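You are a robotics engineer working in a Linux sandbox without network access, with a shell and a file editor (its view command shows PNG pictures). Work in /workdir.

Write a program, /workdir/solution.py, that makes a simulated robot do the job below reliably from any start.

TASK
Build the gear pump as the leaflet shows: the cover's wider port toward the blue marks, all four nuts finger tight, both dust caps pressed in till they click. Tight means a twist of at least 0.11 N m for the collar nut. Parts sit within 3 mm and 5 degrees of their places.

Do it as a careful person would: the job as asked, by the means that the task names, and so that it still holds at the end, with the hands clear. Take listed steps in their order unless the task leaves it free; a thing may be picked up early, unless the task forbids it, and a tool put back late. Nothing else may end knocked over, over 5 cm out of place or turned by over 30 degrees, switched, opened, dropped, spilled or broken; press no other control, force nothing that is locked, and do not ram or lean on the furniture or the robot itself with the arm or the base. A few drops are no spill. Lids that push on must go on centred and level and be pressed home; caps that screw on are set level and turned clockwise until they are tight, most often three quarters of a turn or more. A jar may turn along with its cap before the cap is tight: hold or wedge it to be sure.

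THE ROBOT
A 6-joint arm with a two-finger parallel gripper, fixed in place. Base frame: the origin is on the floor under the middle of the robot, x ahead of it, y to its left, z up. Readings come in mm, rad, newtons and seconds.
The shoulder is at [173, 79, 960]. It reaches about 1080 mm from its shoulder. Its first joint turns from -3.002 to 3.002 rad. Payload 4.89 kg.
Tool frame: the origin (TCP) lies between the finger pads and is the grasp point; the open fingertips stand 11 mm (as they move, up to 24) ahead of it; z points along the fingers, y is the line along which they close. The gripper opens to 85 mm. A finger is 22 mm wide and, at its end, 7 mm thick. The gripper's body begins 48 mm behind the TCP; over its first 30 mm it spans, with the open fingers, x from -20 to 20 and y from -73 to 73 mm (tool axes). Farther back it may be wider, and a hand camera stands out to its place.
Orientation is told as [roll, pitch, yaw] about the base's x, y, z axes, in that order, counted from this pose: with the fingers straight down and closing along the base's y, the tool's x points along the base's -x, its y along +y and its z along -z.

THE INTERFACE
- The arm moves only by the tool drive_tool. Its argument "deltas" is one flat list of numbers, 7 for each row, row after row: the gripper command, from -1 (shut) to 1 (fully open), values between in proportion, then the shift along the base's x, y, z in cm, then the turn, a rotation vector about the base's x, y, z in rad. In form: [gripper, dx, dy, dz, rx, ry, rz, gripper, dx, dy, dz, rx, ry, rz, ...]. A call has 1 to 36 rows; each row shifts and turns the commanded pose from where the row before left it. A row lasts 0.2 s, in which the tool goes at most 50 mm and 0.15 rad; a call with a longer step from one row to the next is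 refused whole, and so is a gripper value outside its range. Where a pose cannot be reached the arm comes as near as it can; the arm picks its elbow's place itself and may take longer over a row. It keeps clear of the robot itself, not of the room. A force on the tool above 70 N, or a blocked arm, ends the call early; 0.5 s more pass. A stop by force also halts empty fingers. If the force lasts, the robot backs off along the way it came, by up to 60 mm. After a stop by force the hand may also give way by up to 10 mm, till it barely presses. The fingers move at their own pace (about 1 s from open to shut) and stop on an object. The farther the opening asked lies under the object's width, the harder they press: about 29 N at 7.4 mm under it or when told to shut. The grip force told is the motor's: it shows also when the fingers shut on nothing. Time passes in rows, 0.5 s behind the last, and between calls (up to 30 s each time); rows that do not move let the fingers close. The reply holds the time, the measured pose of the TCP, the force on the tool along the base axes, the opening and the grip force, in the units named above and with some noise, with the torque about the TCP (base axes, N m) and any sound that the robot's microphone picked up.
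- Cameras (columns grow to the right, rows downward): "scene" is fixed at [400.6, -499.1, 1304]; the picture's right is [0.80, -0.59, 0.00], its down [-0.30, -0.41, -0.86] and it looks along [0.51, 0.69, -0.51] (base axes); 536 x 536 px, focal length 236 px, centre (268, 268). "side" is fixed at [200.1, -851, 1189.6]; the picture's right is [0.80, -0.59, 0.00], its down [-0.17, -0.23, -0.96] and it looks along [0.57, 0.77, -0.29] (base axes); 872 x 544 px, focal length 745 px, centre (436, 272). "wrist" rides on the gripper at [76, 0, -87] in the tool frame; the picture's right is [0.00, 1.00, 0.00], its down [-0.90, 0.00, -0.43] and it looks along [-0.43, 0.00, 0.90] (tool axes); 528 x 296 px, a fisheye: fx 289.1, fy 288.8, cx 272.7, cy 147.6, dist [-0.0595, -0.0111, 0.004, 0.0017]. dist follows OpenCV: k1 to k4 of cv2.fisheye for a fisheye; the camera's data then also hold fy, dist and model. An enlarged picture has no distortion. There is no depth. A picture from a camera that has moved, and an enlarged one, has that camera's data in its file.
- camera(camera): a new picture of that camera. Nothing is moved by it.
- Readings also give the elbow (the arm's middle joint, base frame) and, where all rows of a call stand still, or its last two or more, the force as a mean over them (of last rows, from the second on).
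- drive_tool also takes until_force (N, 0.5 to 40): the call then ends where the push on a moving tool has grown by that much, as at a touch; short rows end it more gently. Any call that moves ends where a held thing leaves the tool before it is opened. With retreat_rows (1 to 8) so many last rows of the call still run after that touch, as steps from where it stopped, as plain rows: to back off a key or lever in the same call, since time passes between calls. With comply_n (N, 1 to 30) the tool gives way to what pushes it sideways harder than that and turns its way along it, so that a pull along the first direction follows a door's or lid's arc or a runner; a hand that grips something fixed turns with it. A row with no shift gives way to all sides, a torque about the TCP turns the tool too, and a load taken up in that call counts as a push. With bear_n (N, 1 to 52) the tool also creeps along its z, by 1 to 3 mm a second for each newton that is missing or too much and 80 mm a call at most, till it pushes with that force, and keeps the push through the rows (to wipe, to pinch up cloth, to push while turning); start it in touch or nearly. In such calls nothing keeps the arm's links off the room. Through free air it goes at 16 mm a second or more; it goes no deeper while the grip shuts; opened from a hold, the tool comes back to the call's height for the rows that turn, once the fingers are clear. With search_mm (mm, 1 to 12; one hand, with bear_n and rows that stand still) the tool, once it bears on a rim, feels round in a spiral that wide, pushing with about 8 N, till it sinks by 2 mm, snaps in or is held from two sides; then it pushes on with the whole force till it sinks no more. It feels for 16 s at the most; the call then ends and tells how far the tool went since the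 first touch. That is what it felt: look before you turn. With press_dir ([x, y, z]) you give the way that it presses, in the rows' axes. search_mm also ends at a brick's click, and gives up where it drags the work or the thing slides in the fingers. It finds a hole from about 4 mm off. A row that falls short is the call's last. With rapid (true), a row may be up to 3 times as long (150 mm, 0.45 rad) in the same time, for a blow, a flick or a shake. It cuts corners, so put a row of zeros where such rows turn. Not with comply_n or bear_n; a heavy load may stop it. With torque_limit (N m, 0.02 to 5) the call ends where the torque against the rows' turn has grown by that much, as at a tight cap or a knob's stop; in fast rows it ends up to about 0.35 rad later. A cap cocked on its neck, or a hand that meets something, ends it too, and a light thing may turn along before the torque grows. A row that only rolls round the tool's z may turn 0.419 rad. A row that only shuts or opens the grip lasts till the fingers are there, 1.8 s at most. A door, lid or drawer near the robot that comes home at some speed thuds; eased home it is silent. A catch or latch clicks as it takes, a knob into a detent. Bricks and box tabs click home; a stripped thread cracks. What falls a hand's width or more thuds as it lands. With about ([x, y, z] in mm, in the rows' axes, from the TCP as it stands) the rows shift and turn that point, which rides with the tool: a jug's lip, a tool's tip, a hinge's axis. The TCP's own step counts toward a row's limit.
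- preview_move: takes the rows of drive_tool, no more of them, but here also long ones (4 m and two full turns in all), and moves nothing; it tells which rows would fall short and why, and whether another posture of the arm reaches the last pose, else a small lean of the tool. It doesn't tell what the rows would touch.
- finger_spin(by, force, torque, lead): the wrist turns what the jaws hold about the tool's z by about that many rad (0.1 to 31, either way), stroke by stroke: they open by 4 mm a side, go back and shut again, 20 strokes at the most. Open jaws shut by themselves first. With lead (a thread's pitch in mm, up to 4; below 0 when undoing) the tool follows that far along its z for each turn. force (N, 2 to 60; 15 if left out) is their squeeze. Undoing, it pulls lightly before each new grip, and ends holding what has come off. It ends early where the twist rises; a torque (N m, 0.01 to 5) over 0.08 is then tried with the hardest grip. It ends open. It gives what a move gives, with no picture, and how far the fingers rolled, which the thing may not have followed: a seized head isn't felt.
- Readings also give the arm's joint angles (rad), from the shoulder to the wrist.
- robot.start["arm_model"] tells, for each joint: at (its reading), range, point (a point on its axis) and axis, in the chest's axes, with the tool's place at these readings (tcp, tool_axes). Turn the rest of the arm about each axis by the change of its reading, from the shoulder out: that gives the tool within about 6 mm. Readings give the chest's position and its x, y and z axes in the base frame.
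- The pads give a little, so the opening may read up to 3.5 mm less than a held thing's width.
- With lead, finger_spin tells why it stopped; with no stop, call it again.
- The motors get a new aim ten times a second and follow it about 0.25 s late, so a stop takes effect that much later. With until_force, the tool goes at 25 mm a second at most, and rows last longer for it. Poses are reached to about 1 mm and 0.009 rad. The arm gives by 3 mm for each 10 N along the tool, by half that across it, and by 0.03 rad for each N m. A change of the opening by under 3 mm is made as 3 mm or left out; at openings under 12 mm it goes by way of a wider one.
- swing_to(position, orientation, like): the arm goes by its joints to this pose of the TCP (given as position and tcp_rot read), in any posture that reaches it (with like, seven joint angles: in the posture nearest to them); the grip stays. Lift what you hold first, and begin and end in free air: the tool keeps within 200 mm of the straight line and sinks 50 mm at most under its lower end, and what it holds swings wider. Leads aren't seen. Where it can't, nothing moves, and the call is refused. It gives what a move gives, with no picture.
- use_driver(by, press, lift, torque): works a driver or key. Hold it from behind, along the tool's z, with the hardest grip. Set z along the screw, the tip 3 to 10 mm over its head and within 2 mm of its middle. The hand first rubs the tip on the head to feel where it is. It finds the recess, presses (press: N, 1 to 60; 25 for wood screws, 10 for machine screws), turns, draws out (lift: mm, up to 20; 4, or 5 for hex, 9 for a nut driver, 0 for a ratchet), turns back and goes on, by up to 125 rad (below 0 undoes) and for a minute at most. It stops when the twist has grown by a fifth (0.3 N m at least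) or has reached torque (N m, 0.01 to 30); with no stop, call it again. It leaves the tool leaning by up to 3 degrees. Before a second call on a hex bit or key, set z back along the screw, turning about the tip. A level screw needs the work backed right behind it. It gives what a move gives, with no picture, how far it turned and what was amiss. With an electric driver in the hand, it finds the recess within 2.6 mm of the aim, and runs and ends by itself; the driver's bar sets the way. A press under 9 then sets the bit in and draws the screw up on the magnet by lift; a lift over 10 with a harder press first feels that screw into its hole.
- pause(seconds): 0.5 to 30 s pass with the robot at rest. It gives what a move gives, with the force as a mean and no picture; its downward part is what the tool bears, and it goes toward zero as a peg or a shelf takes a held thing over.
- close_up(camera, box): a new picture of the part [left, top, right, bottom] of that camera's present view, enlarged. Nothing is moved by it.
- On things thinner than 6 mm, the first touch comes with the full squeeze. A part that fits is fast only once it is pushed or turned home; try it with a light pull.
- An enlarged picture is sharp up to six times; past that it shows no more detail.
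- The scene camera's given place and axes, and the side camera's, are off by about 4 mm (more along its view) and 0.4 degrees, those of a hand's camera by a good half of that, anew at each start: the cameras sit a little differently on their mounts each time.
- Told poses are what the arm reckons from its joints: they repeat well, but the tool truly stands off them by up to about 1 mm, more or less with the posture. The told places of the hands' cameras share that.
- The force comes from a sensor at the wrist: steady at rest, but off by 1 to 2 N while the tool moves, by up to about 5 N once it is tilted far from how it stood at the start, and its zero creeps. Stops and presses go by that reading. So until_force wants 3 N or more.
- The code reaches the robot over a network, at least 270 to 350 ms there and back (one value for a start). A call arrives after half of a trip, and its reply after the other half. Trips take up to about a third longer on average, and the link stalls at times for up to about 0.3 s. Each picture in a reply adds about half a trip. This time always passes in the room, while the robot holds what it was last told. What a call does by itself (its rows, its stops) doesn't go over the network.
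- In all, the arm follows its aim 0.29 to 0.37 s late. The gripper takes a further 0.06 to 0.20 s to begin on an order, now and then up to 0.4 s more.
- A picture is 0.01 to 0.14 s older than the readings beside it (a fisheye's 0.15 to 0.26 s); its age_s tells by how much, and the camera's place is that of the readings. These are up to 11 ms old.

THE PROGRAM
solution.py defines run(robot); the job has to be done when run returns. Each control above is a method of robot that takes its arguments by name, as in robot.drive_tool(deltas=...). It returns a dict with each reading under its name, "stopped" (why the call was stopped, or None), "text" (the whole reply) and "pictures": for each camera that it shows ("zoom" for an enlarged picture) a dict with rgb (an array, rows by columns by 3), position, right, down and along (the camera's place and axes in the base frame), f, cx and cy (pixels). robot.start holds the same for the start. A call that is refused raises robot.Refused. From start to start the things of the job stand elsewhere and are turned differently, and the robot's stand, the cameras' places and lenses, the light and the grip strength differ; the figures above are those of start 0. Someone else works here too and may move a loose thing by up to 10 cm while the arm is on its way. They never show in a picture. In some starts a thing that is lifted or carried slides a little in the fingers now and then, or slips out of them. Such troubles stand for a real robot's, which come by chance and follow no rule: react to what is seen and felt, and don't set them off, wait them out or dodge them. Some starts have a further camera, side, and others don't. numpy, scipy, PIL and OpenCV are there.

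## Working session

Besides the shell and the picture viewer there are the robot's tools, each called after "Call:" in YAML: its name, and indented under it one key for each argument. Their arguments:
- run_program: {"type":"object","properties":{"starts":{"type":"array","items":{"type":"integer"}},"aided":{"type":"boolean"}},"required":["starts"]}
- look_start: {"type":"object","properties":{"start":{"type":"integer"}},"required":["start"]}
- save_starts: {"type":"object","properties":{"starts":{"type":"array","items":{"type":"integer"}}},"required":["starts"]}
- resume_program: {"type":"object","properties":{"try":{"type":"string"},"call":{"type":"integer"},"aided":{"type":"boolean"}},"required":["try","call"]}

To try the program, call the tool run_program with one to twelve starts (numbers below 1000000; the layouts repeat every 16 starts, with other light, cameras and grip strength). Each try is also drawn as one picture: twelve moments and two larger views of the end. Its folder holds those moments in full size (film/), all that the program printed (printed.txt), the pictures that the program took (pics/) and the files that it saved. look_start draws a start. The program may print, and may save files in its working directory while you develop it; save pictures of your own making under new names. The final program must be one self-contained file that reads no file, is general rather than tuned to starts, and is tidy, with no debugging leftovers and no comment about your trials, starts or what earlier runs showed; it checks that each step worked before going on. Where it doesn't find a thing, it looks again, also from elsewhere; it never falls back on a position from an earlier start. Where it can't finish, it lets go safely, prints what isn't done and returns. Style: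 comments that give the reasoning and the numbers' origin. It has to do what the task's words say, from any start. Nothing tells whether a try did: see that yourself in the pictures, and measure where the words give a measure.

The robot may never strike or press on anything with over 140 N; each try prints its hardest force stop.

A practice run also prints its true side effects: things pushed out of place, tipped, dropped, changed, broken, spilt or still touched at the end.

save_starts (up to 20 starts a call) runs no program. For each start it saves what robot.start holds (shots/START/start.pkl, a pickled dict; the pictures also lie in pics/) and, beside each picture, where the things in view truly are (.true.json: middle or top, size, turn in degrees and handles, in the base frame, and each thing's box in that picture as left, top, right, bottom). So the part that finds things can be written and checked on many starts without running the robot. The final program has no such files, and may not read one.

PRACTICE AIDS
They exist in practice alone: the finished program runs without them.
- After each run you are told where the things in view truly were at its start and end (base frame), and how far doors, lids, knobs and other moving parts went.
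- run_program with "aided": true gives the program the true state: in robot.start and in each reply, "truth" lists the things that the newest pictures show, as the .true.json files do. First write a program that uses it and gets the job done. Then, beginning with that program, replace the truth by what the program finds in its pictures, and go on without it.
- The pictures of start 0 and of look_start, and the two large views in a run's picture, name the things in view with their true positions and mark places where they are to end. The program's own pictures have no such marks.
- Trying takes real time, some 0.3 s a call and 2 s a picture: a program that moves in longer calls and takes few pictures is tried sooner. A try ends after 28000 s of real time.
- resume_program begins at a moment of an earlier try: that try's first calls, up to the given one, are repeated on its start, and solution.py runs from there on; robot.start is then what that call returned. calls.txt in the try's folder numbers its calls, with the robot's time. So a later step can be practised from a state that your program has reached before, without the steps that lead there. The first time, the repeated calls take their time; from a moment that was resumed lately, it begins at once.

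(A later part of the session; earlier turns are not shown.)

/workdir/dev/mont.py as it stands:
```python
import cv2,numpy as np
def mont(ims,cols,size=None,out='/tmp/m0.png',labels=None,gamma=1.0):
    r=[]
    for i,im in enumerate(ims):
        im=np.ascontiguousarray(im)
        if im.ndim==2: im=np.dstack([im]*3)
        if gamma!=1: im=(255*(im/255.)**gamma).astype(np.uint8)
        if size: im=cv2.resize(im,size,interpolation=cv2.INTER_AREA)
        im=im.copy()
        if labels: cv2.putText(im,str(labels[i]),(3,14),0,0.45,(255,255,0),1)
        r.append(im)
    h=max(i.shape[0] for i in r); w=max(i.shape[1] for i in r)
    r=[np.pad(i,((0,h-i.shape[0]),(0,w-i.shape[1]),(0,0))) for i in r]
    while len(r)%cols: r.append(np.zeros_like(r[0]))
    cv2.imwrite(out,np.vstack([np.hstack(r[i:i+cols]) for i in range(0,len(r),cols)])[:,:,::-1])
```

```bash
cd /workdir; cat src/g_grips.py src/h_handle.py
```

```text
# ---------------------------------------------------------------------------------------- grips

PAD = 11.0  # half the width of a finger's pad


class Grip:
    """The tool's pose in a part's frame.  `cost` tells how much less it is liked, in mm of room."""

    def __init__(self, tip, axes, width, cost):
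        self.frame, self.width, self.cost = pose(tip - fingertip(width) * axes[:, 2], axes), width, cost


def likes(kind, frame, rest="standing"):
    """The poses in which a part looks and fits the same as in this one."""
    if rest == "lying":
        middle = kind.shape.middle
        return [frame] + [frame @ nudged(np.eye(4), np.r_[0, 0, 0, np.pi * Y], middle)] * kind.reversible
    return [frame @ pose(axes=turn(Z * yaw)) for yaw in np.arange(0, 6.28, kind.period or np.pi / 12)]


def upright_grips(kind):
    """The grips from above with which a standing part can be built in.

    A slight tilt or shift gets round neighbours and adds reach, 2.5 mm for each 0.01 rad.  A nut is
    turned about the tool's axis, so it allows little.  A shaft can be taken at any turn to its teeth.
    """
    tilts = np.array([0, 1, -1, 2, -2]) * (0.02 if kind is NUT else 0.06)
    shifts = (0, 3.5, -3.5) if kind in (NARROW, *CAPS) else (0,)
    turns = np.arange(6) * TOOTH / 6 if kind in SHAFTS else (0, np.pi) if kind is COVER else (0,)
    return [Grip(Z * (kind.tips + PAD * abs(np.sin(tilt))) + level(yaw) * shift, hand_axes(yaw, tilt), kind.width,
                 (150 if kind is NUT else 15) * abs(tilt) + 0.15 * abs(shift))
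            for tilt in tilts for shift in shifts for yaw in turns]


def grips_in(kind, axes, frames, more=0):
    """Grips in these axes: on each section the one with most of it under the pads, and `more` at random.

    The pads reach 1.5 mm past where they touch, better 3.5 mm, and stay 0.8 mm off any wider section.
    With the part at any of the frames, they stay 1.3 mm over the bench.
    """
    walls = [wall @ axes for wall in kind.shape.walls]
    whole, cell = np.vstack(walls), 0.5
    xs, zs = (np.arange(whole[:, k].min() - 12, whole[:, k].max() + 12, cell) for k in (0, 2))
    x, z = np.meshgrid(xs[:-1] + cell / 2, zs[1:])  # places for the middle of the pad's tip

    def covered(points, margin):
        marks = np.histogram2d(points[:, 2] - margin, points[:, 0], (zs, xs))[0] > 0
        return cv2.boxFilter(marks.cumsum(axis=0).astype(np.float32), -1, (int(2 * (PAD + margin) / cell) | 1, 1),
                             normalize=False, borderType=cv2.BORDER_CONSTANT)

    for section in walls + [whole] * (len(walls) > 1):
        low, high = section[:, 1].min(), section[:, 1].max()
        sides = [section[np.abs(section[:, 1] - y) < 0.1] for y in (low, high)]
        share = np.minimum(*(covered(side, -1.5) for side in sides))
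        share *= covered(whole[(whole[:, 1] < low - 0.3) | (whole[:, 1] > high + 0.3)], 0.8) == 0
        share *= z < zs[0] + 72  # the palm is that far behind the tips, less the 12 mm of this map's border
        for frame, dx, y in itertools.product(frames, (PAD, -PAD), (low - 12, high + 12)):
            share *= carry(frame, np.dstack([x + dx, 0 * x + y, z]) @ axes.T)[..., 2] > BENCH + 1.3
        if not share.any() or high - low > FULL_OPENING - 10:
            continue
        deep = np.mean([covered(sides[0], -depth) > 0 for depth in (2, 2.5, 3, 3.5)], axis=0)
        fullest = np.argmax((share > 0) * (2 + share / share.max() + deep - 0.02 * np.abs(x - sides[0][:, 0].mean())))
        for k in (fullest, *RANDOM.choice(np.flatnonzero(share), more)):
            tip = np.array([x.flat[k], (low + high) / 2, z.flat[k]])
            touch = sides[0][(np.abs(sides[0][:, 0] - tip[0]) < PAD) & (sides[0][:, 2] < tip[2])]
            # A contact under 12 mm long lets the part pivot, the more so the farther from its middle.
            span = length(np.ptp(touch, axis=0))
            lever = length((touch.mean(axis=0) - kind.shape.middle @ axes)[::2])
            yield Grip(axes @ tip, axes, high - low, 0.4 * max(12 - span, 0) + 0.05 * lever + 2 - 2 * deep.flat[k])


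@functools.cache
def shifting_grips(kind, rest, new_rest):
    """The grips, tilted by up to 55 degrees, that take a part from one rest on the bench to another."""
    grips, frames = [], [resting(kind, r, (0, 0), 0) for r in (rest, new_rest)]
    for yaw in np.arange(0, 6, np.pi / 2 if "lying" in (rest, new_rest) else np.pi):
        for tilt in (0, 0.3, -0.3, 0.6, -0.6, 0.78, -0.78, 0.96, -0.96):
            axes = np.round(frames[0][:3, :3]).T @ hand_axes(yaw, tilt)
            lean = max(angle_between(frame[:3, :3] @ axes[:, 2], -Z) for frame in frames)
            grip = min(grips_in(kind, axes, frames), key=lambda grip: grip.cost, default=None) if lean < 1 else None
            if grip:
                grip.cost += 2 * lean
                grips.append(grip)
    return grips


def any_grips(thing):
    """Grips for a part however it lies: by its ends or across it, the hand leaning by under 55 degrees."""
    kind, up = thing.kind, thing.frame[2, :3]
    first = np.pi / 2 + (0 if kind.period else heading(up))
    for across in [Z] + [level(first + a) for a in np.arange(0, 3.14, kind.period or np.pi / 8)]:
        down = (up @ across) * across - up
        for tilt, y in itertools.product((0, 0.3, -0.3, 0.6, -0.6, 0.9, -0.9), (across, -across)):
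            z = turn(across * tilt) @ down / max(length(down), 1e-9)
            if z @ up < -0.57:
                for grip in grips_in(kind, np.c_[np.cross(y, z), y, z], [thing.frame], 12):
                    grip.cost += 2 * angle_between(z, -up) + 4 * abs(up @ across)
                    yield grip


def way_out(tool):
    """The way, per mm of height, in which open fingers leave a part: upward, but along their pads."""
    way = Z - tool[2, 1] * tool[:3, 1]
    return way / way[2]


# --------------------------------------------------------------------------- taking and setting

LIFT = 45.0  # takes a part out of the rack's deepest hole, of 34 mm, and open fingers off any part


class Plan:
    """Take the thing, seen as standing at `source`, with `gap` mm beside each pad, and set it at `target`."""

    def __init__(self, thing, grip, source, gap, target):
        self.thing, self.grip, self.source, self.gap, self.target = thing, grip, source, gap, target


class Handler(Cell):
    """Looks closely at parts, picks them up and sets them down."""
    setbacks = 0  # in the present step

    def whim(self):
        """In mm of room.  Some chance keeps a plan that has failed from being made over and over."""
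        return RANDOM.normal(0, 0.3 * min(self.setbacks, 4))

    def sticks(self):
        """Whether to stay with the simplest means, as it does unless there have been several setbacks."""
        return self.setbacks < 4 or RANDOM.random() < 0.6

    def view_of(self, thing, other_than=None):
        """A close picture of the thing from where least of it is hidden, and well aside from another."""
        points, others = thing.points(40), self.solids(thing)
        ways = [(thing.shape.radius + distance, swivel, 0.35 + tilt, tilt) for distance in (170, 250)
                for swivel in (0, 0.8, -0.8, 1.6, -1.6, 2.4, -2.4) for tilt in (0, 0.25, 0.5)]
        tools = [self.vantage(thing.middle, *way) for way in ways]
        worth = self.room(tools, self.arm.opening, cell=4, enough=16) / 4
        for k, (distance, swivel, _, tilt) in enumerate(ways):
            eye = carry(tools[k], self.arm.mount[:3, 3])
            hidden = np.any([other.hides(points, eye) for other in others], axis=0).mean()
            worth[k] -= 2 * hidden + distance / 300 + 0.1 * abs(swivel) + 0.3 * tilt
            if other_than:
                worth[k] += 2 * min(angle_between(eye - thing.middle, other_than.eye - thing.middle), 0.6)
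        self.travel(tools[np.argmax(worth)])
        return self.arm.picture(thing.middle, thing.shape.radius + 20)

    def look(self, thing):
        """Tell from close by what the thing is and just how it lies."""
        if thing.rest == "askew":  # one picture cannot better the many that it was found in
            return thing
        view, others = self.view_of(thing), self.solids(thing)
        kinds = alike(thing.kind) if thing.on_bench and thing.rest == "standing" else [thing.kind]
        best = max((recognise(kind, thing.rest, thing.frame, [view], 10, others) for kind in kinds),
                   key=lambda found: found.support)
        if (best.support if thing.on_bench else best.edges) < 0.5:
            raise Trouble(f"the {thing.kind.name} is not where it was", thing)
        self.loose[self.loose.index(thing)] = best
        return best

    def awkward(self, tool):
        """In mm of room.  Fingers that point back at the arm bring the hand near its forearm."""
        return 0.4 * abs(self.arm.kinematics.swivel(tool)) + 3 * max(0, -tool[:3, 2] @ level(self.outward(tool)))

    def ease(self, frames, grip, gap, thing, rise):
        """How easily the hand comes straight down, from `rise` mm, to grip a thing at each of these poses."""
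        tools = np.array([frame @ grip.frame for frame in frames])
        spare = self.room(tools, grip.width + 2 * gap, [thing], enough=5)
        reached = self.arm.kinematics.solve([shifted(tool, Z * rise) for tool in tools])[1]
        return np.where(reached & (spare >= 1), spare - [self.awkward(tool) + self.whim() for tool in tools], -np.inf)

    def plan(self, thing, grips, targets, rise=LIFT):
        """The way to bring the thing to one of the targets that leaves the hand most room, or None."""
        sources, best, best_worth = likes(thing.kind, thing.frame, thing.rest), None, -np.inf
        for grip in sorted(grips, key=lambda grip: grip.cost):
            if best_worth > 8.5 - grip.cost:  # of 10 at the most
                break
            taking = np.array([self.ease(sources, grip, gap, thing, LIFT) - cost for gap, cost in ((5, 0), (2.5, 2))])
            if taking.max() + 5 - grip.cost > best_worth:
                setting = self.ease(targets, grip, 3, thing, rise)
                if taking.max() + setting.max() - grip.cost > best_worth:
                    best_worth = taking.max() + setting.max() - grip.cost
                    narrow, k = np.unravel_index(taking.argmax(), taking.shape)
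                    best = Plan(thing, grip, sources[k], (5, 2.5)[narrow], targets[setting.argmax()])
        return best

    def plan_any(self, thing):
        """A way to take the thing however it lies, with no thought of how it is then set down, or None."""
        plans = []
        for width, grips in itertools.groupby(sorted(any_grips(thing), key=lambda grip: grip.width),
                                              key=lambda grip: round(grip.width)):
            grips = list(grips)
            tools = np.array([thing.frame @ grip.frame for grip in grips])
            for gap, cost in ((4, 0), (2, 1.5)):
                spare, fits = np.full(len(tools), 4.0), np.arange(len(tools))
                for rise in (0, 8, 16, 30, 60):
                    poses = [shifted(tool, way_out(tool) * rise) for tool in tools[fits]]
                    spare[fits] = np.minimum(spare[fits], self.room(poses, width + 2 * gap, [thing], enough=4))
                    fits = fits[spare[fits] >= 1]
                plans += [(spare[k] - grips[k].cost - cost - self.awkward(tools[k]) + self.whim(),
                           Plan(thing, grips[k], thing.frame, gap, None)) for k in fits]
        return max(plans, key=lambda item: item[0], default=(0, None))[1]

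    def aimed(self, body, point):
        """The aim that brings a body on the tool to a point.  The hand's turn is left as it has landed."""
        return pose(point - self.arm.tool[:3, :3] @ body[:3, 3], self.arm.aim[:3, :3])

    def rise(self, way, force):
        """Move up, at the end of the arm's reach as nearly as it can.  False if the hand was held back."""
        self.arm.go(shifted(self.arm.aim, way), stride=6, until_force=force)
        return not self.arm.reply["stopped"]

    def reach_round(self, thing, source, grip, gap):
        """Bring the open fingers round a thing.  Returns the tool's pose for the grip as last seen."""
        arm, tips, tool = self.arm, pose(Z * fingertip(grip.width)), source @ grip.frame
        way, rise = way_out(tool), thing.top + 25 - (tool @ tips)[2, 3]
        self.travel(shifted(tool, way * rise), opening=grip.width + 2 * gap)
        # A last look, since the thing may have been moved while the arm was on its way.
        view, others = arm.picture(thing.middle, thing.shape.radius + 8), self.solids(thing)
        if view.shows(thing.points(60), others) > 0.3:
            source, support = fit(thing.shape, source, [view], slack(thing.kind, thing.rest, 1.5, 0.05), others)
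            if support < 0.35:
                raise Trouble(f"the {thing.kind.name} is not where it was", thing)
            tool = source @ grip.frame
        self.move(shifted(tool, way * (rise - 10)), rest=1)
        if not arm.go(self.aimed(tips, (tool @ tips)[:3, 3]), stride=5, rest=1, until_force=4):
            # Within the last 3 mm it is only what the thing lies on.
            if length((arm.tool - tool)[:3] @ tips[:, 3]) > 3:
                raise Trouble(f"the fingers met something on the way to the {thing.kind.name}", thing)
            self.move(shifted(arm.aim, way), rest=1)
        return tool

    def take(self, plan):
        arm, thing, grip = self.arm, plan.thing, plan.grip
        off = inverse(self.reach_round(thing, plan.source, grip, plan.gap)) @ arm.tool
        # 8 mm under the width gives the full squeeze; the caps are soft and light, and need less.
        self.move(arm.aim, opening=grip.width - (4 if thing.kind in CAPS else 8), rest=2)
        if not (arm.holds and grip.width - 3.8 < arm.opening < grip.width + 2):
            trouble = Trouble(f"the fingers closed to {arm.opening} mm, not on the {thing.kind.name}", thing)
            self.move(arm.aim, opening=grip.width + 2 * plan.gap, rest=2)
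            raise trouble
        # The pads centre the part and turn it to face them; along them it stays as it was.
        off = pose(off[:3, 3] * (1, 0, 1), turn(turn_vector(off) * Y))
        self.loose.remove(thing)
        self.held = Thing(thing.kind, inverse(grip.frame @ off))
        among_studs = self.fixture.top - thing.bottom if thing.rest == "askew" else 0
        if not self.rise(Z * max(LIFT, among_studs), 15):
            raise Trouble(f"the {thing.kind.name} did not come up: {arm.reply['stopped']}")

    def check_held(self):
        """Measure how the part sits in the fingers.  If it slides, it does so downward."""
        arm, held = self.arm, self.held
        if not arm.holds:
            raise Trouble(f"the {held.kind.name} has left the fingers")
        frame = arm.tool @ held.frame
        view, axes = arm.picture(carry(frame, held.shape.middle), held.shape.radius + 10), arm.tool[:3, :3]
        best = 0
        for slide in (0, 3, 6, 9, 12):
            found, support = fit(held.shape, shifted(frame, -Z * slide), [view], [0.4, 0.3, 1.5, 0.004, 0.02, 0.01],
                                 self.solids(), axes)
            if support > best + 0.05:
                best, held.frame = support, inverse(arm.tool) @ found
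            if best > 0.8:
                break
        if best < 0.5:
            raise Trouble(f"the {held.kind.name} has shifted in the fingers")

    def bring(self, target, rise):
        """Carry the held part to `rise` mm over its target."""
        above = shifted(target, Z * rise)
        self.travel(above @ inverse(self.held.frame))
        self.check_held()
        self.move(above @ inverse(self.held.frame), rest=1)

    def lower(self, point, force):
        """Lower the held part's foot to a point, or until it pushes with that force."""
        self.arm.go(self.aimed(self.held.frame, point), stride=4, rest=1, until_force=force)
        if not self.arm.holds:
            raise Trouble(f"the {self.held.kind.name} has left the fingers")

    def let_go(self, height):
        arm = self.arm
        if arm.holds:
            self.move(arm.aim, opening=arm.opening + 7, rest=2)
        self.held = None
        if not self.rise(Z * height, 8):
            raise Trouble("the fingers caught on something as they rose")

    def spots(self, thing):
        """Free places on the bench, well within reach."""
        free = self.bench.copy()
        for block in self.clutter + [block for other in self.solids() for block in other.blocks]:
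            cv2.fillConvexPoly(free, cv2.convexHull(self.grid.cells(block).astype(np.int32)), 0)
        clear = cv2.distanceTransform(free, cv2.DIST_L2, 5) * Grid.CELL
        places = self.grid.low + Grid.CELL * np.dstack(np.meshgrid(*map(np.arange, self.grid.size)))
        out = length(places - self.arm.foot[:2])
        worth = np.minimum(clear, 90) - 0.04 * length(places - thing.middle[:2])
        worth[(clear < thing.shape.radius + 20) | (out < 500) | (out > 800)] = -np.inf
        spots = []
        while len(spots) < 3 and worth.max() > -np.inf:
            spots.append(places.reshape(-1, 2)[worth.argmax()])
            worth[length(places - spots[-1]) < 70] = -np.inf
        return spots

    def plan_shift(self, thing):
        """A plan that sets the thing on a free spot, upright or a step nearer to that, and its new rest."""
        spots = self.spots(thing)
        steps = {"standing": ["standing"], "lying": ["standing", "lying"], "inverted": ["lying"], "askew": []}
        for rest in steps[thing.rest] if spots else ():
            # Laid with its top end toward the arm, it is next taken with the fingers pointing outward.
            turns = (-0.5, 0, 0.5) if rest == "lying" else np.arange(12) * np.pi / 6
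            targets = [resting(thing.kind, rest, spot, heading(self.arm.foot[:2] - spot) + yaw)
                       for spot in spots for yaw in turns]
            plan = self.plan(thing, shifting_grips(thing.kind, thing.rest, rest), targets)
            if plan:
                return plan, rest
        return None, None

    def put_down(self):
        """Set the held part on a free spot just as it hangs.  Returns it as it was let go."""
        arm = self.arm
        thing = Thing(self.held.kind, arm.tool @ self.held.frame)
        lowest = self.bulk(arm.tool[None], arm.opening + 7)[..., 2].min()
        tools = [nudged(arm.tool, np.r_[spot - thing.middle[:2], BENCH + 12 - lowest,
                                        Z * (heading(spot - arm.foot[:2]) - self.outward(arm.tool))], thing.middle)
                 for spot in self.spots(thing)]
        if tools:
            self.travel(shifted(tools[np.argmax(self.room(tools, arm.opening + 7, cell=4, enough=24))], Z * 20))
            arm.go(shifted(arm.aim, -Z * 32), stride=3, rest=1, until_force=3)
        thing = Thing(self.held.kind, arm.tool @ self.held.frame)
        self.let_go(LIFT)
        return thing

    def plan_push(self, thing):
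        """Where the shut fingers start and end to push the thing toward the arm or into the open, or None."""
        body, outward, tips = thing.points(400), self.outward(thing.frame), pose(Z * fingertip(0))
        blocks = self.clutter + [block for other in self.solids(thing) for block in other.blocks]
        far = length((thing.middle - self.arm.foot)[:2]) > 850
        hands = [turn(level(outward - np.pi / 2) * lean) @ hand_axes(outward + swivel)
                 for lean, count in ((0, 8), (0.3, 4), (0.55, 2), (0.75, 2))
                 for swivel in np.arange(count) * 2 * np.pi / count]
        pads = np.vstack([lattice(*box, 3) for box in hand_boxes(0) if box[1][2] > 0]) - tips[:3, 3]
        found = []
        for way in map(level, outward + np.arange(12) * np.pi / 6):
            side, end = np.cross(Z, way), self.grid.cells(thing.middle + way * (60 + thing.shape.radius))
            slid = room(np.array([body + way * s + Z * 3 for s in (20, 40, 60)]), blocks, 2, 30)
            if slid.min() < 0 or not self.bench[end[1], end[0]]:
                continue
            back = (body @ way)[np.abs((body - thing.middle) @ side) < 12].min()
            heights = {thing.bottom + 2.5, max(thing.top - 9, thing.bottom + 2.5)}
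            for axes, z, aside in itertools.product(hands, heights, (0, 6, -6)):
                cloud = pads @ axes.T
                cloud[:, 2] += z - cloud[:, 2].min()
                front = (cloud @ way)[cloud[:, 2] < thing.top + 1].max()
                tip = thing.middle + way * (back - front - 6 - thing.middle @ way) + side * aside
                start = pose(np.r_[tip[:2], z - (pads @ axes[2]).min()], axes) @ inverse(tips)
                worth = 0.1 * slid[-1] - 6 * far * (way @ level(outward)) - 0.05 * (z - thing.bottom) - 0.2 * abs(aside)
                found.append((worth - 2 * angle_between(axes[:, 2], -Z) - self.awkward(start) + self.whim(),
                              start, shifted(start, way * 60)))
        reached = self.arm.kinematics.solve([start for _, start, _ in found])[1] if found else ()
        for _, start, end in sorted(itertools.compress(found, reached), key=lambda item: -item[0]):
            if self.room([start, shifted(start, Z * 40)], 0, enough=2).min() >= 1:
                if self.room(np.linspace(start, end, 6), 0, [thing], enough=2).min() >= 1:
                    return start, end
        return None

    def push(self, thing):
        """Push the thing 6 cm along the bench.  Returns where it was, or None if there is no way to."""
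        arm, (start, end) = self.arm, self.plan_push(thing) or (None, None)
        if start is None:
            return None
        self.travel(shifted(start, Z * 40), opening=0)
        if arm.go(start, stride=4, rest=1, until_force=4):
            arm.go(end, stride=5, until_force=25)
        arm.go(shifted(arm.tool, (start - end)[:3, 3] / 10), stride=6)
        self.rise(Z * LIFT, 25)
        self.loose.remove(thing)
        return thing

    def lift_out(self, thing):
        """Take the thing however it lies and put it down.  Returns it as let go, or None if there is no way to."""
        plan = self.plan_any(thing)
        if not plan:
            return None
        self.take(plan)
        return self.put_down()

    def shift(self, thing):
        """Bring the thing a step nearer to standing free; if nothing gets at it, one of its neighbours."""
        for other in sorted(self.loose, key=lambda other: length(other.middle - thing.middle)):
            if length(other.middle - thing.middle) > thing.shape.radius + 70:
                break
            plan, rest = self.plan_shift(other)
            if plan and self.sticks():
                self.take(plan)
                self.bring(plan.target, 25)
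                self.lower(plan.target[:3, 3] - Z * 1.0, 3)
                self.let_go(LIFT)
                self.loose.append(Thing(other.kind, plan.target, rest))
                return
            # What lies plainly on the bench and allows no good grip is pushed rather than gripped badly.
            if (other.rest == "askew") == self.sticks():
                left = self.lift_out(other) or self.push(other)
            else:
                left = self.push(other) or self.lift_out(other)
            if left and not self.seek(left.kind, left.middle, 170):
                raise Trouble(f"the {left.kind.name} is not to be seen where it was left", left)
            if left:
                return
        raise Trouble(f"the hand finds no way to take the {thing.kind.name}", thing)

    def get_clear(self):
        """Rise and empty the fingers.  Returns the part that they held, as it was last known."""
        arm, held = self.arm, self.held
        lost, arm.aim = held and Thing(held.kind, arm.tool @ held.frame), arm.tool
        if held and arm.holds and self.rise(Z * 80, 20):
            return self.put_down()
        if held and arm.holds:  # the part is stuck
            arm.go(arm.aim, opening=arm.opening + 7, rest=2)
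        self.held = None
        self.rise(way_out(arm.tool) * 30, 20)
        return lost
```

```bash
cd /workdir; cat src/i_build.py src/z_run.py; cat dev/x_dbg.py dev/e9.py dev/tv.sh dev/sf.py
```

```text
# ------------------------------------------------------------------------------------- the pump

# The leaflet's steps: the part, and the place of its foot in the pump's frame (a cap's in the cover's).
STEPS = [(PIN, DOWEL, 0, -14.2), (PIN, -DOWEL, 0, -14.2), (DRIVE, BORE, 0, -32.7), (IDLER, -BORE, 0, -12.7),
         (THICK, 0, 0, 0), (CENTRE, 0, 0, 20), (NARROW, BORE, 0, 30), (NARROW, -BORE, 0, 30), (THIN, 0, 0, 30),
         (COVER, 0, 0, 40), *[(NUT, x, y, 63.7) for x, y in STUDS],
         (BLUE_CAP, WIDE_PORT, 0, 15.2), (RED_CAP, NARROW_PORT, 0, 15.2)]
# How far over its seat a part rests until it is screwed or pressed home.
PERCH = {NUT: 7.5, BLUE_CAP: 1.7, RED_CAP: 1.7}
PITCH = 1.25  # of the M8 studs
TIGHT = 0.2  # N m: the 0.11 asked for, with room for the sensor's drift and the thread's own drag


def sits(thing, seat, rise):
    """Whether the thing is seen on its seat or up to `rise` over it, to within 2 mm."""
    return thing.support > 0.55 and -2 < thing.frame[2, 3] - seat[2, 3] < rise + 2


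class Builder(Handler):
    """Follows the leaflet, and finds its way back to it after a trouble."""

    @property
    def cover(self):
        return next(thing for thing in self.built if thing.kind is COVER)

    def wanted(self):
        kinds = [step[0] for step in STEPS[len(self.built):]]
        return {step[0]: kinds.count(step[0]) for step in STEPS}

    def locate(self, kind, seat):
        """The loose part of that kind nearest to its seat, as it is seen from close by."""
        for thing in sorted(self.loose, key=lambda t: (t.kind is not kind, length(t.middle - seat[:3, 3]))):
            if thing.kind in alike(kind):
                thing = self.look(thing)
                if thing.kind is kind:
                    return thing
        raise Missing(f"no {kind.name} is to be seen")

    def seat(self, kind, place):
        """Where the part is to sit; a gear so turned that it meshes with its mate."""
        yaw = 0.0
        if kind in CAPS:
            return self.cover.frame @ pose(place)
        if kind is NARROW:  # taken across its teeth, each of the pair turns the hand by a quarter of a tooth
            yaw = TOOTH / 4
        if kind is IDLER or (kind is NARROW and self.built[-1].kind is NARROW):
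            yaw = TOOTH / 2 - heading((inverse(self.fixture.frame) @ self.built[-1].frame)[:3, 0])
        return self.fixture.frame @ pose(place, turn(Z * yaw))

    def on_seat(self, kind, seat, views, heights):
        """The part as it best fits the pictures at one of these heights over its seat, at any turn."""
        turns = (0,) if kind in PLATES else yaws(kind, "standing", 1.6)
        spread = [0.3, 0.3, 1.5, 0.01, 0.01, 0.005 if kind in PLATES else 0.08 * bool(kind.period)]
        found = [fit(kind.shape, seat @ pose(Z * height, turn(Z * yaw)), views, spread, self.solids())
                 for height in heights for yaw in turns]
        frame, support = max(found, key=lambda item: item[1])
        return Thing(kind, frame, support=support)

    def confirm(self, kind, seat, heights):
        """The part, which the hand has just left, as it is seen on the pump."""
        views = [self.arm.picture(carry(seat, kind.shape.middle), kind.shape.radius + 10)]
        thing = self.on_seat(kind, seat, views, heights)
        if not sits(thing, seat, max(heights)):  # a single picture may take a shift for a rise
            thing = self.on_seat(kind, seat, views + [self.view_of(Thing(kind, seat), views[0])], heights)
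        if not sits(thing, seat, max(heights)):
            raise Trouble(f"the {kind.name} is not seen on its seat", thing)
        return thing

    def over_studs(self, seat):
        """How far over its seat a part hangs before it is lowered."""
        return self.fixture.top + 12 - seat[2, 3]

    def insert(self, target):
        """Lower the held part onto its seat, or as far as it goes unscrewed and unpressed."""
        arm, kind = self.arm, self.held.kind
        rest = shifted(target, Z * PERCH.get(kind, 0))

        def short():
            if (arm.tool @ self.held.frame)[2, 3] > rest[2, 3] + 1.5:
                self.check_held()  # it may only have slid
            return (arm.tool @ self.held.frame)[2, 3] - rest[2, 3] > 2

        self.bring(target, self.over_studs(target))
        self.lower(rest[:3, 3] - Z * 2.5, 5 if kind in PERCH else 10)
        if short() and kind.period == TOOTH:  # its teeth may stand on its mate's
            for angle in (0.16, -0.16, 0):
                turned = nudged(rest, np.r_[0, 0, 0, Z * angle], rest[:3, 3]) @ inverse(self.held.frame)
                arm.go(shifted(turned, Z * (arm.tool[2, 3] - turned[2, 3])), swing=0.04, rest=2, bear_n=6)
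        if short():  # feel round for the hole
            arm.go(arm.aim, rest=2, bear_n=14, search_mm=3)
        if short():
            raise Trouble(f"the {kind.name} does not go down to its seat")

    def place(self, kind, seat):
        """Fetch the part, by way of a free spot if it cannot be built in as it lies, and set it in."""
        for _ in range(6):
            thing, rise = self.locate(kind, seat), max(self.over_studs(seat), 35)
            plan = thing.rest == "standing" and self.plan(thing, upright_grips(kind), likes(kind, seat), rise)
            if plan and self.sticks():
                self.take(plan)
                self.insert(plan.target)
                if kind is NUT:  # start the thread while the fingers still hold the nut level
                    self.turn_nut(8)
                else:
                    self.let_go(35)
                return self.confirm(kind, plan.target, np.arange(PERCH.get(kind, 0), -1, -2.5))
            self.shift(thing)
        raise Trouble(f"the {kind.name} does not come to stand where it can be taken")

    def turn_nut(self, *angles):
        """Turn the nut between the fingers clockwise by each angle, and leave it.  True once it is tight."""
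        arm = self.arm
        tight = any(arm.spin(by=angle, lead=PITCH, torque=TIGHT) for angle in angles)
        self.let_go(35)
        # The strokes may have left the wrist near its end stop.
        arm.go(arm.aim @ pose(axes=turn(-Z * arm.reply["joint angles"][6] / 2)))
        return tight

    def screw_down(self, nut, seat):
        """Turn a nut that is on its stud until it is tight on the cover."""
        for _ in range(4):
            seen = inverse(seat) @ nut.frame
            nut.frame = seat @ pose(Z * seen[2, 3], turn(Z * heading(seen[:3, 0])))
            plan = self.plan(nut, upright_grips(NUT), likes(NUT, nut.frame), 0)
            if not plan:
                raise Trouble("the hand does not get at a nut on its stud")
            self.reach_round(nut, plan.source, plan.grip, 4)
            # The thread takes six turns, and a call ends after a minute, in which it makes under three.
            tight = self.turn_nut(31, 31, 31)
            nut = self.confirm(NUT, seat, (0, 2.5, 5, 7.5))
            if tight and nut.frame[2, 3] < seat[2, 3] + 1.5:
                return nut
        raise Trouble("a nut does not come down tight on the cover")

    def press_home(self, cap, seat):
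        """Press on a cap with the shut fingers until it clicks."""
        arm, tips = self.arm, pose(Z * fingertip(0))
        top = carry(seat, Z * cap.shape.height)
        self.travel(pose(top + Z * (15 + tips[2, 3]), hand_axes(heading(arm.aim[:3, 1]) - np.pi / 2)), opening=0)
        arm.heard.clear()
        free = arm.force[2]
        # The arm gives about 0.5 mm to the newton.  Push fits take 45 N at the most.
        for push in range(2, 34, 2):
            self.move(self.aimed(tips, top - Z * push), stride=3, rest=2)
            if arm.heard or arm.force[2] - free > 50:
                break
        self.move(shifted(arm.aim, -Z * 2), rest=2)
        left = (arm.tool @ tips)[2, 3] - top[2]
        self.move(self.aimed(tips, top + Z * 35), stride=10, rest=1)
        # With no click under 50 N, it is home only if it clicked as it was set in.
        if not arm.heard and left > 0.7:
            raise Trouble(f"the {cap.kind.name} does not click; it stands {left:.1f} mm proud")
        return self.confirm(cap.kind, seat, (0,))

    def take_stock(self, kind, seat, troubles):
        """Look for what is missing after a trouble.  Returns the part if it has come to rest on its seat."""
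        def missing(kind):
            return sum(thing.kind is kind for thing in self.loose) < self.wanted()[kind]

        lost = self.get_clear() or troubles[-1].thing
        if troubles[-1].thing in self.loose:
            self.loose.remove(troubles[-1].thing)
        place = lost.middle if lost else self.arm.tool[:3, 3]
        if length((place - seat[:3, 3])[:2]) < 60:
            guess = Thing(kind, seat)
            first = self.view_of(guess)
            thing = self.on_seat(kind, seat, [first, self.view_of(guess, first)], np.arange(0, 16, 2.5))
            if sits(thing, seat, PERCH.get(kind, 0)):
                return thing
        if len(troubles) % 4 == 0:  # more than that one part may be off
            self.survey(self.wanted())
        if lost and missing(lost.kind) and self.seek(lost.kind, place, 170):
            return None
        if missing(kind) and not self.seek(kind, self.fixture.middle, 600):
            self.survey(self.wanted())
        return None

    def prepare(self, kind):
        """Look the pump over whenever its top has changed."""
        if self.built and self.built[-1].kind in PLATES:
            self.remember_pump()
        if kind is BLUE_CAP:  # the ports go with the cover, which has 0.7 mm of play on the studs
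            self.cover.frame = fit(COVER.shape, self.seat(COVER, 40 * Z), self.remember_pump(),
                                   [0.7, 0.7, 0, 0, 0, 0.01], self.solids(self.cover))[0]

    def do_step(self, kind, place, troubles):
        """One step of the leaflet; after a trouble with it, first take stock."""
        self.setbacks = len(troubles)
        if not troubles:
            self.prepare(kind)
        seat = self.seat(kind, place)
        thing = (troubles and self.take_stock(kind, seat, troubles)) or self.place(kind, seat)
        if kind is NUT:
            thing = self.screw_down(thing, seat)
        if kind in CAPS:
            thing = self.press_home(thing, seat)
        self.built.append(thing)

    def persist(self, job, name):
        """Try a job until it is done, telling it its troubles so far.  Four vain searches are enough."""
        troubles = []
        while len(troubles) < 14 and sum(isinstance(trouble, Missing) for trouble in troubles) < 4:
            try:
                return job(troubles)
            # A picture that shows too little may also leave a fit with nothing to work on.
            except (Trouble, self.robot.Refused, ValueError, IndexError, cv2.error) as error:
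                troubles.append(error if isinstance(error, Trouble) else Trouble(repr(error)))
                print(f"Trouble with the {name}: {troubles[-1]}.")
        raise troubles[-1]

    def build(self):
        self.persist(lambda _: self.survey(self.wanted()), "first survey")
        for kind, *place in STEPS:
            self.persist(functools.partial(self.do_step, kind, place), kind.name)

    def retire(self):
        """End with empty fingers, well over everything."""
        try:
            self.get_clear()
        except Trouble:
            self.arm.go(self.arm.aim, opening=self.arm.opening + 7, rest=2)
        self.arm.go(*self.within_reach([shifted(self.arm.aim, Z * max(0, BENCH + 260 - self.arm.aim[2, 3]))]))


def run(robot):
    builder = Builder(robot)
    try:
        builder.build()
        print("The pump is built: the nuts are tight and the caps are home.")
    except (Trouble, robot.Refused) as trouble:
        left = ", ".join(step[0].name for step in STEPS[len(builder.built):])
        print(f"Stopped: {trouble}.  Not built in: {left}.")
    builder.retire()
import pickle,time,collections,traceback
np.set_printoptions(suppress=True,precision=2,linewidth=170)
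OUT=[]; FITS=[]; TR=open('trace.txt','w'); CALLS=[0]
def tr(*a): print(*a,file=TR,flush=True)
_zoom=Arm.zoom
def _zoom2(self,box):
    v=_zoom(self,box); v.index=len(OUT)
    p=dict(v.picture); p['rgb']=cv2.imencode('.png',v.rgb)[1]
    OUT.append(dict(pic=p,tool=self.tool,mount=self.mount,w=self.opening,t=self.reply['time_s'],call=CALLS[0])); return v
Arm.zoom=_zoom2
def dump(**kw): pickle.dump(dict(views=OUT,fits=FITS,**kw),open('out.pkl','wb'))
def extra(r): return [l for l in r['text'].split('\n') if l.split(':')[0] not in ('time_s','position','tcp_rot','ft_force','wrist_torque','gripper_width','gripper_force','joint angles','elbow','chest position','chest axes',"joints allow a turn about the tool's z of")]
class Spy:
    def __init__(s,robot): s.r=robot; s.start=robot.start; s.Refused=robot.Refused; s.arm=None
    def __getattr__(s,name):
        f=getattr(s.r,name)
        def g(**k):
            CALLS[0]+=1; r=f(**k)
            if name not in ('close_up','camera'):
                a=s.arm; T=pose(r['position'],Rotation.from_euler('xyz',r['tcp_rot']).as_matrix()@FINGERS_DOWN)
                opts={x:y for x,y in k.items() if x!='deltas'}
                tr('  #%d t%.0f'%(CALLS[0],r['time_s']),name[:6],len(k.get('deltas',[]))//7,opts or '','p',T[:3,3].round(1),'d',(T[:3,3]-a.aim[:3,3]).round(1),'r',(1000*turn_vector(T@inverse(a.aim))).round().astype(int),'F',np.round(r['ft_force'],1),'T',np.round(r['wrist_torque'],2),'w',r['gripper_width'],r['gripper_force'],(r['stopped'] or '')[:50],[l for l in extra(r) if not l.startswith(('mean f','stopped'))] or '')
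            return r
        return g
_fit=fit
def fit(shape,frame,views,spread,solids=(),*a,**k):
    import sys
    who=sys._getframe(1).f_code.co_name
    f,s=_fit(shape,frame,views,spread,solids,*a,**k)
    if who not in ('recognise','calibrate','<listcomp>','on_seat','fitted'):
        R=views[0].tool[:3,:3]; name=[q.name for q in KINDS if q.shape is shape][0]
        FITS.append(dict(who=who,kind=name,prior=frame,frame=f,view=views[0].index,support=s,solids=[(t.kind.name,t.frame) for t in solids]))
        tr(' fit%d'%(len(FITS)-1),who,name,'s %.2f'%s,'d(tool)',(R.T@(carry(f,shape.middle)-carry(frame,shape.middle))).round(2),'r',(1000*R.T@turn_vector(f@inverse(frame))).round().astype(int))
    return f,s
_rec=recognise
def recognise(kind,rest,frame,views,reach,solids):
    import sys
    t=_rec(kind,rest,frame,views,reach,solids)
    if sys._getframe(1).f_code.co_name=='<genexpr>':
        FITS.append(dict(who='look',kind=kind.name,prior=frame,frame=t.frame,view=views[0].index,support=t.support,solids=[(q.kind.name,q.frame) for q in solids]))
        tr(' fit%d'%(len(FITS)-1),'look',kind.name,rest,'s %.2f'%t.support,'like %.2f'%likeness(t,views,solids),'at',t.middle.round(1),'d',(t.middle-carry(frame,kind.shape.middle)).round(1))
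    return t
_os=Builder.on_seat
def _os2(self,kind,seat,views,heights):
    t=_os(self,kind,seat,views,heights)
    FITS.append(dict(who='on_seat',kind=kind.name,prior=seat,frame=t.frame,view=views[0].index,support=t.support,solids=[(q.kind.name,q.frame) for q in self.solids()]))
    tr(' fit%d'%(len(FITS)-1),'on_seat',kind.name,'s %.2f'%t.support,'d',(inverse(seat)@t.frame)[:3,3].round(1),'r',(1000*turn_vector(inverse(seat)@t.frame)).round().astype(int))
    return t
Builder.on_seat=_os2
_plan=Handler.plan
def _plan2(self,thing,grips,targets,*a):
    t0=time.process_time(); p=_plan(self,thing,grips,targets,*a)
    tr(' plan',thing.kind.name,'%.1fs'%(time.process_time()-t0),p and ('cost %.1f gap %.1f w %.1f z'%(p.grip.cost,p.gap,p.grip.width),p.grip.frame[:3,2].round(2).tolist(),'swivel %.2f %.2f'%(self.arm.kinematics.swivel(p.source@p.grip.frame),self.arm.kinematics.swivel(p.target@p.grip.frame)),'to',p.target[:3,3].round().tolist()))
    return p
Handler.plan=_plan2
ALL=collections.Counter({PIN:2,DRIVE:1,IDLER:1,THICK:1,THIN:1,CENTRE:1,COVER:1,NARROW:2,NUT:4,BLUE_CAP:1,RED_CAP:1})
KINDS=[*ALL,RACK,FIXTURE]
def pack(ts): return [(t.kind.name,t.frame,t.rest,t.support) for t in ts]
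def state(c): return dict(mount=c.arm.mount,fixture=c.fixture and c.fixture.frame,rack=c.rack and c.rack.frame,clutter=c.clutter,bench=c.bench,loose=pack(c.loose),built=pack(c.built),call=CALLS[0])
def spied(robot):
    s=Spy(robot); c=Builder(s); s.arm=c.arm; return c
def restore(c,st,start):
    K={k.name:k for k in KINDS}
    c.arm.mount=st['mount']; c.fixture=Thing(FIXTURE,st['fixture']); c.rack=Thing(RACK,st['rack']); c.clutter=st['clutter']; c.bench=st['bench']
    c.loose=[Thing(K[a],*b) for a,*b in st['loose']]; c.built=[Thing(K[a],*b) for a,*b in st['built']]
def resumed(robot,run,call):
    o=pickle.load(open('/workdir/runs/%s/out.pkl'%run,'rb')); st=[s for s in o['states'] if s['call']==call][-1]
    now=robot.start; s=Spy(robot); s.start=o['start']; c=Builder(s); s.arm=c.arm; restore(c,st,o['start']); CALLS[0]=call
    c.arm.read(now); c.arm.aim=c.arm.tool; c.arm.asked=c.arm.opening
    if 'held' in st:
        k=STEPS[len(c.built)][0]; c.held=Thing(k,st['held']); c.arm.asked=max(0,k.width-8)
    return c,st
STATES=[]
_do=Builder.do_step
def _do2(self,kind,place,trouble):
    if trouble: tr('TROUBLE',trouble[-1])
    else: STATES.append(state(self))
    tr('STEP',len(self.built),kind.name)
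    return _do(self,kind,place,trouble)
Builder.do_step=_do2
_survey=Cell.survey
def _survey2(self,w):
    tr('SURVEY'); _survey(self,w); have=collections.Counter(t.kind for t in self.loose)
    m=[k.name for k in collections.Counter(w)-have]; tr('SURVEYED missing',m)
    if m or self.surveys>1: print(' survey',self.surveys,'missing',m)
Cell.survey=_survey2
_seek=Cell.seek
def _seek2(self,kind,p,reach):
    tr('SEEK',kind.name,p,reach); n=len(OUT); t0=time.process_time()
    SEEKS.append(dict(kind=kind.name,place=p,reach=reach,first=n,now=[(id(t),t.kind.name,t.frame) for t in self.solids()],memory=[(v.index,[(id(t),t.kind.name,t.frame) for t in ts]) for v,ts in self.memory],state=state(self))); KEEP.extend(self.solids())
    r=_seek(self,kind,p,reach); SEEKS[-1]['last']=len(OUT); t=self.loose[-1]
    SEEKS[-1]['found']=r and (t.frame,t.rest,t.edges)
    tr('SOUGHT%d'%(len(SEEKS)-1),'%.0fs'%(time.process_time()-t0),r and (t.rest,t.middle.round().tolist(),'z',t.frame[:3,2].round(2).tolist(),round(float(t.support),2)))
    if not r or t.rest=='askew': print('  seek%d'%(len(SEEKS)-1),kind.name,r and ((inverse(self.fixture.frame)@np.r_[t.middle,1])[:3].round().tolist(),'up %.2f'%t.frame[2,2],round(float(t.support),2)))
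    return r
Cell.seek=_seek2; SEEKS=[]; KEEP=[]
for _n in ('plan_any','plan_push'):
    def _mk(n,f):
        def g(self,thing):
            t0=time.process_time(); p=f(self,thing)
            tr(' '+n,thing.kind.name,'%.1fs'%(time.process_time()-t0),p and (('cost %.1f gap %.1f w %.1f z'%(p.grip.cost,p.gap,p.grip.width),(p.source@p.grip.frame)[:3,2].round(2).tolist()) if n=='plan_any' else (p[0][:3,3].round().tolist(),p[0][:3,2].round(2).tolist(),(p[1]-p[0])[:3,3].round().tolist())))
            if n=='plan_push': print('  push',thing.kind.name,bool(p))
            return p
        return g
    setattr(Handler,_n,_mk(_n,getattr(Handler,_n)))
def finish(c):
    t0=time.process_time()
    try:
        c.build(); print('BUILT')
    except Trouble as e: print('STOPPED',e,len(c.built))
    except Exception: traceback.print_exc(); print('CRASH',traceback.format_exc()[-600:])
    try: c.retire()
    finally: dump(start=c.robot.start,states=STATES,seeks=SEEKS,**state(c))
    print(' '.join('%.1f/%.2f'%((inverse(c.fixture.frame)@t.frame)[2,3]-s[3]-40*(s[0] in CAPS),t.support) for t,s in zip(c.built,STEPS)),'cpu %.0f'%(time.process_time()-t0))
def run(robot): finish(spied(robot))
#!/bin/bash
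# tv.sh RUN : short trace
grep -v '^  #' /workdir/runs/$1*/trace.txt | grep -v ' fitted ' | awk '/^SEEK/{s=1;print;next} /^SOUGHT/{s=0} !s{print}' | cut -c1-170
from lib import *
show_fits(sys.argv[1],[int(a) for a in sys.argv[2:]])
```

```bash
cd /workdir; cat dev/lib.py; dev/tv.sh 025_start103 | grep -n -i -B1 -A1 cover; python3 dev/sf.py 025_start103 57 58 60 64
```

```text
import sys,glob,pickle,time
import numpy as np
np.set_printoptions(suppress=True,precision=2,linewidth=170)
sys.path.insert(0,'/workdir/dev')
exec(compile(''.join(open(f).read() for f in sorted(glob.glob('/workdir/src/[a-y]_*.py'))),'sol','exec'))
from mont import mont
def told(pic): return pose(pic['position'],np.array([pic['right'],pic['down'],pic['along']]).T)
def draw(view,items,gamma=0.7,up=1,solids=()):
    im=(255*(view.rgb/255.)**gamma).astype(np.uint8)
    if up!=1: im=cv2.resize(im,None,fx=up,fy=up,interpolation=cv2.INTER_CUBIC)
    for shape,fr in items:
        for u in view.outline(shape,fr,solids)[1]:
            cv2.circle(im,tuple(int(round(x*16)) for x in (u+0.5)*up-0.5),12,(255,0,255),-1,cv2.LINE_AA,4)
    return im
import collections
ALL=collections.Counter({PIN:2,DRIVE:1,IDLER:1,THICK:1,THIN:1,CENTRE:1,COVER:1,NARROW:2,NUT:4,BLUE_CAP:1,RED_CAP:1})
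NAMES={'dowel pin':PIN,'drive gear':DRIVE,'idler gear':IDLER,'thick gear housing':THICK,'thin gear housing':THIN,'centre plate':CENTRE,'pump cover':COVER,'narrow gear':NARROW,'collar nut':NUT,'inlet dust cap':BLUE_CAP,'outlet dust cap':RED_CAP}
KINDS={k.name:k for k in [*ALL,RACK,FIXTURE]}
def load(run):
    o=pickle.load(open(glob.glob(f'/workdir/runs/{run}*/out.pkl')[0],'rb')); return o
def view(o,i,mount=None):
    e=o['views'][i]; p=dict(e['pic']); p['rgb']=cv2.imdecode(p['rgb'],1)
    v=View(p,e['tool'],o['mount'] if mount is None else mount,hand_boxes(e['w'])[:-3]); v.index=i; return v
def survey_views(o):
    r=[]
    for i,e in enumerate(o['views']):
        if e['tool'][2,3]<1110: break
        r.append(view(o,i))
    return r
def crop(v,items,at,r=40,size=260,solids=()):
    h=r*v.scale(at); c=v.project(at); k=size/(2*h)
    A=np.array([[k,0,size/2-k*c[0]],[0,k,size/2-k*c[1]]])
    im=cv2.warpAffine((255*(v.rgb/255.)**0.7).astype(np.uint8),A,(size,size),flags=cv2.INTER_CUBIC)
    for shape,fr in items:
        for u in v.outline(shape,fr,solids)[1]:
            cv2.circle(im,tuple(int(round(x*16)) for x in A@np.r_[u,1]),10,(255,0,255),-1,cv2.LINE_AA,4)
    return im
def all_truth(s):
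    from truth import truth
    T={}
    for k in (s%16,s%16+16,s):
        for t in truth(k): T[(t['name'],tuple(t['centre']))]=t
    return list(T.values())
class FakeRobot:
    def __init__(s,o): s.start=o['start']
def fake_cell(o):
    c=Cell(FakeRobot(o)); c.arm.mount=o['mount']
    c.fixture=Thing(FIXTURE,o['fixture']) if o['fixture'] is not None else None
    return c
def solids_of(f): return [Thing(KINDS[n],fr) for n,fr in f['solids']]
def show_fits(run,idx,size=330,prior=False,cols=4):
    o=load(run); ims=[];lab=[]
    for i in idx:
        f=o['fits'][i]; v=view(o,f['view'],o['views'][f['view']]['mount']); k=KINDS[f['kind']]; fr=f['prior'] if prior else f['frame']
        ims.append(crop(v,[(k.shape,fr)],carry(fr,k.shape.middle),k.shape.radius+12,size,solids_of(f))); lab.append('%d %s %s %.2f'%(i,f['who'],k.name,f['support']))
    mont(ims,min(cols,len(ims)),labels=lab)
def builder(o,st=None):
    c=Builder(FakeRobot(o)); st=st or o
    c.arm.mount=st['mount']; c.fixture=Thing(FIXTURE,st['fixture']); c.rack=Thing(RACK,st['rack']); c.clutter=st['clutter']; c.bench=st['bench']
    c.loose=[Thing(KINDS[a],*b) for a,*b in st['loose']]; c.built=[Thing(KINDS[a],*b) for a,*b in st['built']]
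    return c
def bench_map(c,extra=(),box=(500,1200,-500,400),k=1.0):
    x0,x1,y0,y1=box; im=np.full((int((x1-x0)*k),int((y1-y0)*k),3),255,np.uint8)
    px=lambda p:np.round(np.c_[y1-p[:,1],x1-p[:,0]]*k).astype(np.int32)
    yy,xx=np.mgrid[:im.shape[0],:im.shape[1]]; P=np.dstack([x1-yy/k,y1-xx/k]); ce=c.grid.cells(P); im[c.bench[ce[...,1],ce[...,0]]>0]=(215,240,215)
    for b in sorted(c.clutter+[b for t in c.solids() for b in t.blocks],key=lambda b:b[:,2].max()):
        col=cv2.applyColorMap(np.uint8([[np.clip((b[:,2].max()-740)/150*255,0,255)]]),cv2.COLORMAP_JET)[0,0][::-1].tolist()
        cv2.fillConvexPoly(im,cv2.convexHull(px(b)),col)
    for r in (900,1000): cv2.circle(im,tuple(px(c.arm.foot[None])[0].tolist()),int(r*k),(0,0,0),1)
    for p in extra:
        for u in px(p): cv2.circle(im,tuple(u.tolist()),1,(255,0,255),-1)
    return im
35- fit23 look centre plate standing s 0.00 like 0.00 at [752.9  46.  745.4] d [ 5.3 -1.6  0.2]
36: fit24 look cover standing s 0.59 like 1.00 at [746.6  48.4 752. ] d [-1.1  0.7 -0.1]
37- plan thick housing 0.1s ('cost 0.0 gap 5.0 w 57.8 z', [0.0, 0.0, -1.0], 'swivel -1.42 -1.46', 'to', [930.0, -100.0, 786.0])
--
44- fit30 look centre plate standing s 0.99 like 1.00 at [910.6 333.4 745.4] d [-0.1  0.1 -0.2]
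45: fit31 look cover standing s 0.41 like 0.54 at [901.6 334.1 752.4] d [-9.1  0.7 -0. ]
46- plan centre plate 0.1s ('cost 0.0 gap 5.0 w 57.8 z', [0.0, 0.0, -1.0], 'swivel 0.59 -1.46', 'to', [930.0, -100.0, 806.0])
--
79- fit49 look centre plate standing s 0.00 like 0.00 at [908.1 193.8 745.3] d [0.6 0.  0.1]
80: fit50 look cover standing s 0.62 like 1.00 at [904.5 189.8 752. ] d [-3.  -4.  -0.1]
81- plan thin housing 0.1s ('cost 0.0 gap 5.0 w 57.8 z', [0.0, 0.0, -1.0], 'swivel -0.73 -1.46', 'to', [930.0, -100.0, 816.0])
--
84- fit53 on_seat thin housing s 0.93 d [-0.3  0.4  0.4] r [-1 -2 -2]
85:STEP 9 cover
86- fit54 look thick housing standing s 0.64 like 0.95 at [980.1  38.4 750.3] d [3.1 1.1 0.1]
--
88- fit56 look centre plate standing s 0.00 like 0.00 at [986.8  36.5 745.3] d [ 9.9 -0.9  0. ]
89: fit57 look cover standing s 0.86 like 1.00 at [976.9  38.1 752.1] d [-0.   0.8  0. ]
90: plan cover 0.2s ('cost 0.9 gap 5.0 w 57.8 z', [0.06, 0.0, -1.0], 'swivel -0.66 1.68', 'to', [930.0, -100.0, 826.0])
91: fit58 reach_round cover s 0.67 d(tool) [-0.31  0.05  0.06] r [ 0  0 -1]
92: fit59 check_held cover s 0.21 d(tool) [0.12 0.02 0.68] r [  0 -12   1]
93: fit60 check_held cover s 0.64 d(tool) [0.07 0.11 2.08] r [  0 -14   2]
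94: fit61 check_held cover s 0.64 d(tool) [-0.11  0.12 -0.77] r [  0 -14   1]
95: fit62 check_held cover s 0.46 d(tool) [-0.18  0.1  -1.6 ] r [ 0 10  0]
96: fit63 check_held cover s 0.14 d(tool) [-0.12  0.02 -0.73] r [0 3 0]
97: fit64 on_seat cover s 0.64 d [-0.2 -0.2 -0.6] r [ 1 -7  2]
98-STEP 10 collar nut
--
142-STEP 14 blue cap
143: fit94 prepare cover s 0.55 d(tool) [-0.21  0.38  0.  ] r [0 0 0]
144- fit95 look blue cap standing s 0.95 like 1.00 at [ 822.3 -110.1  751.6] d [0.1 0.  0. ]
```

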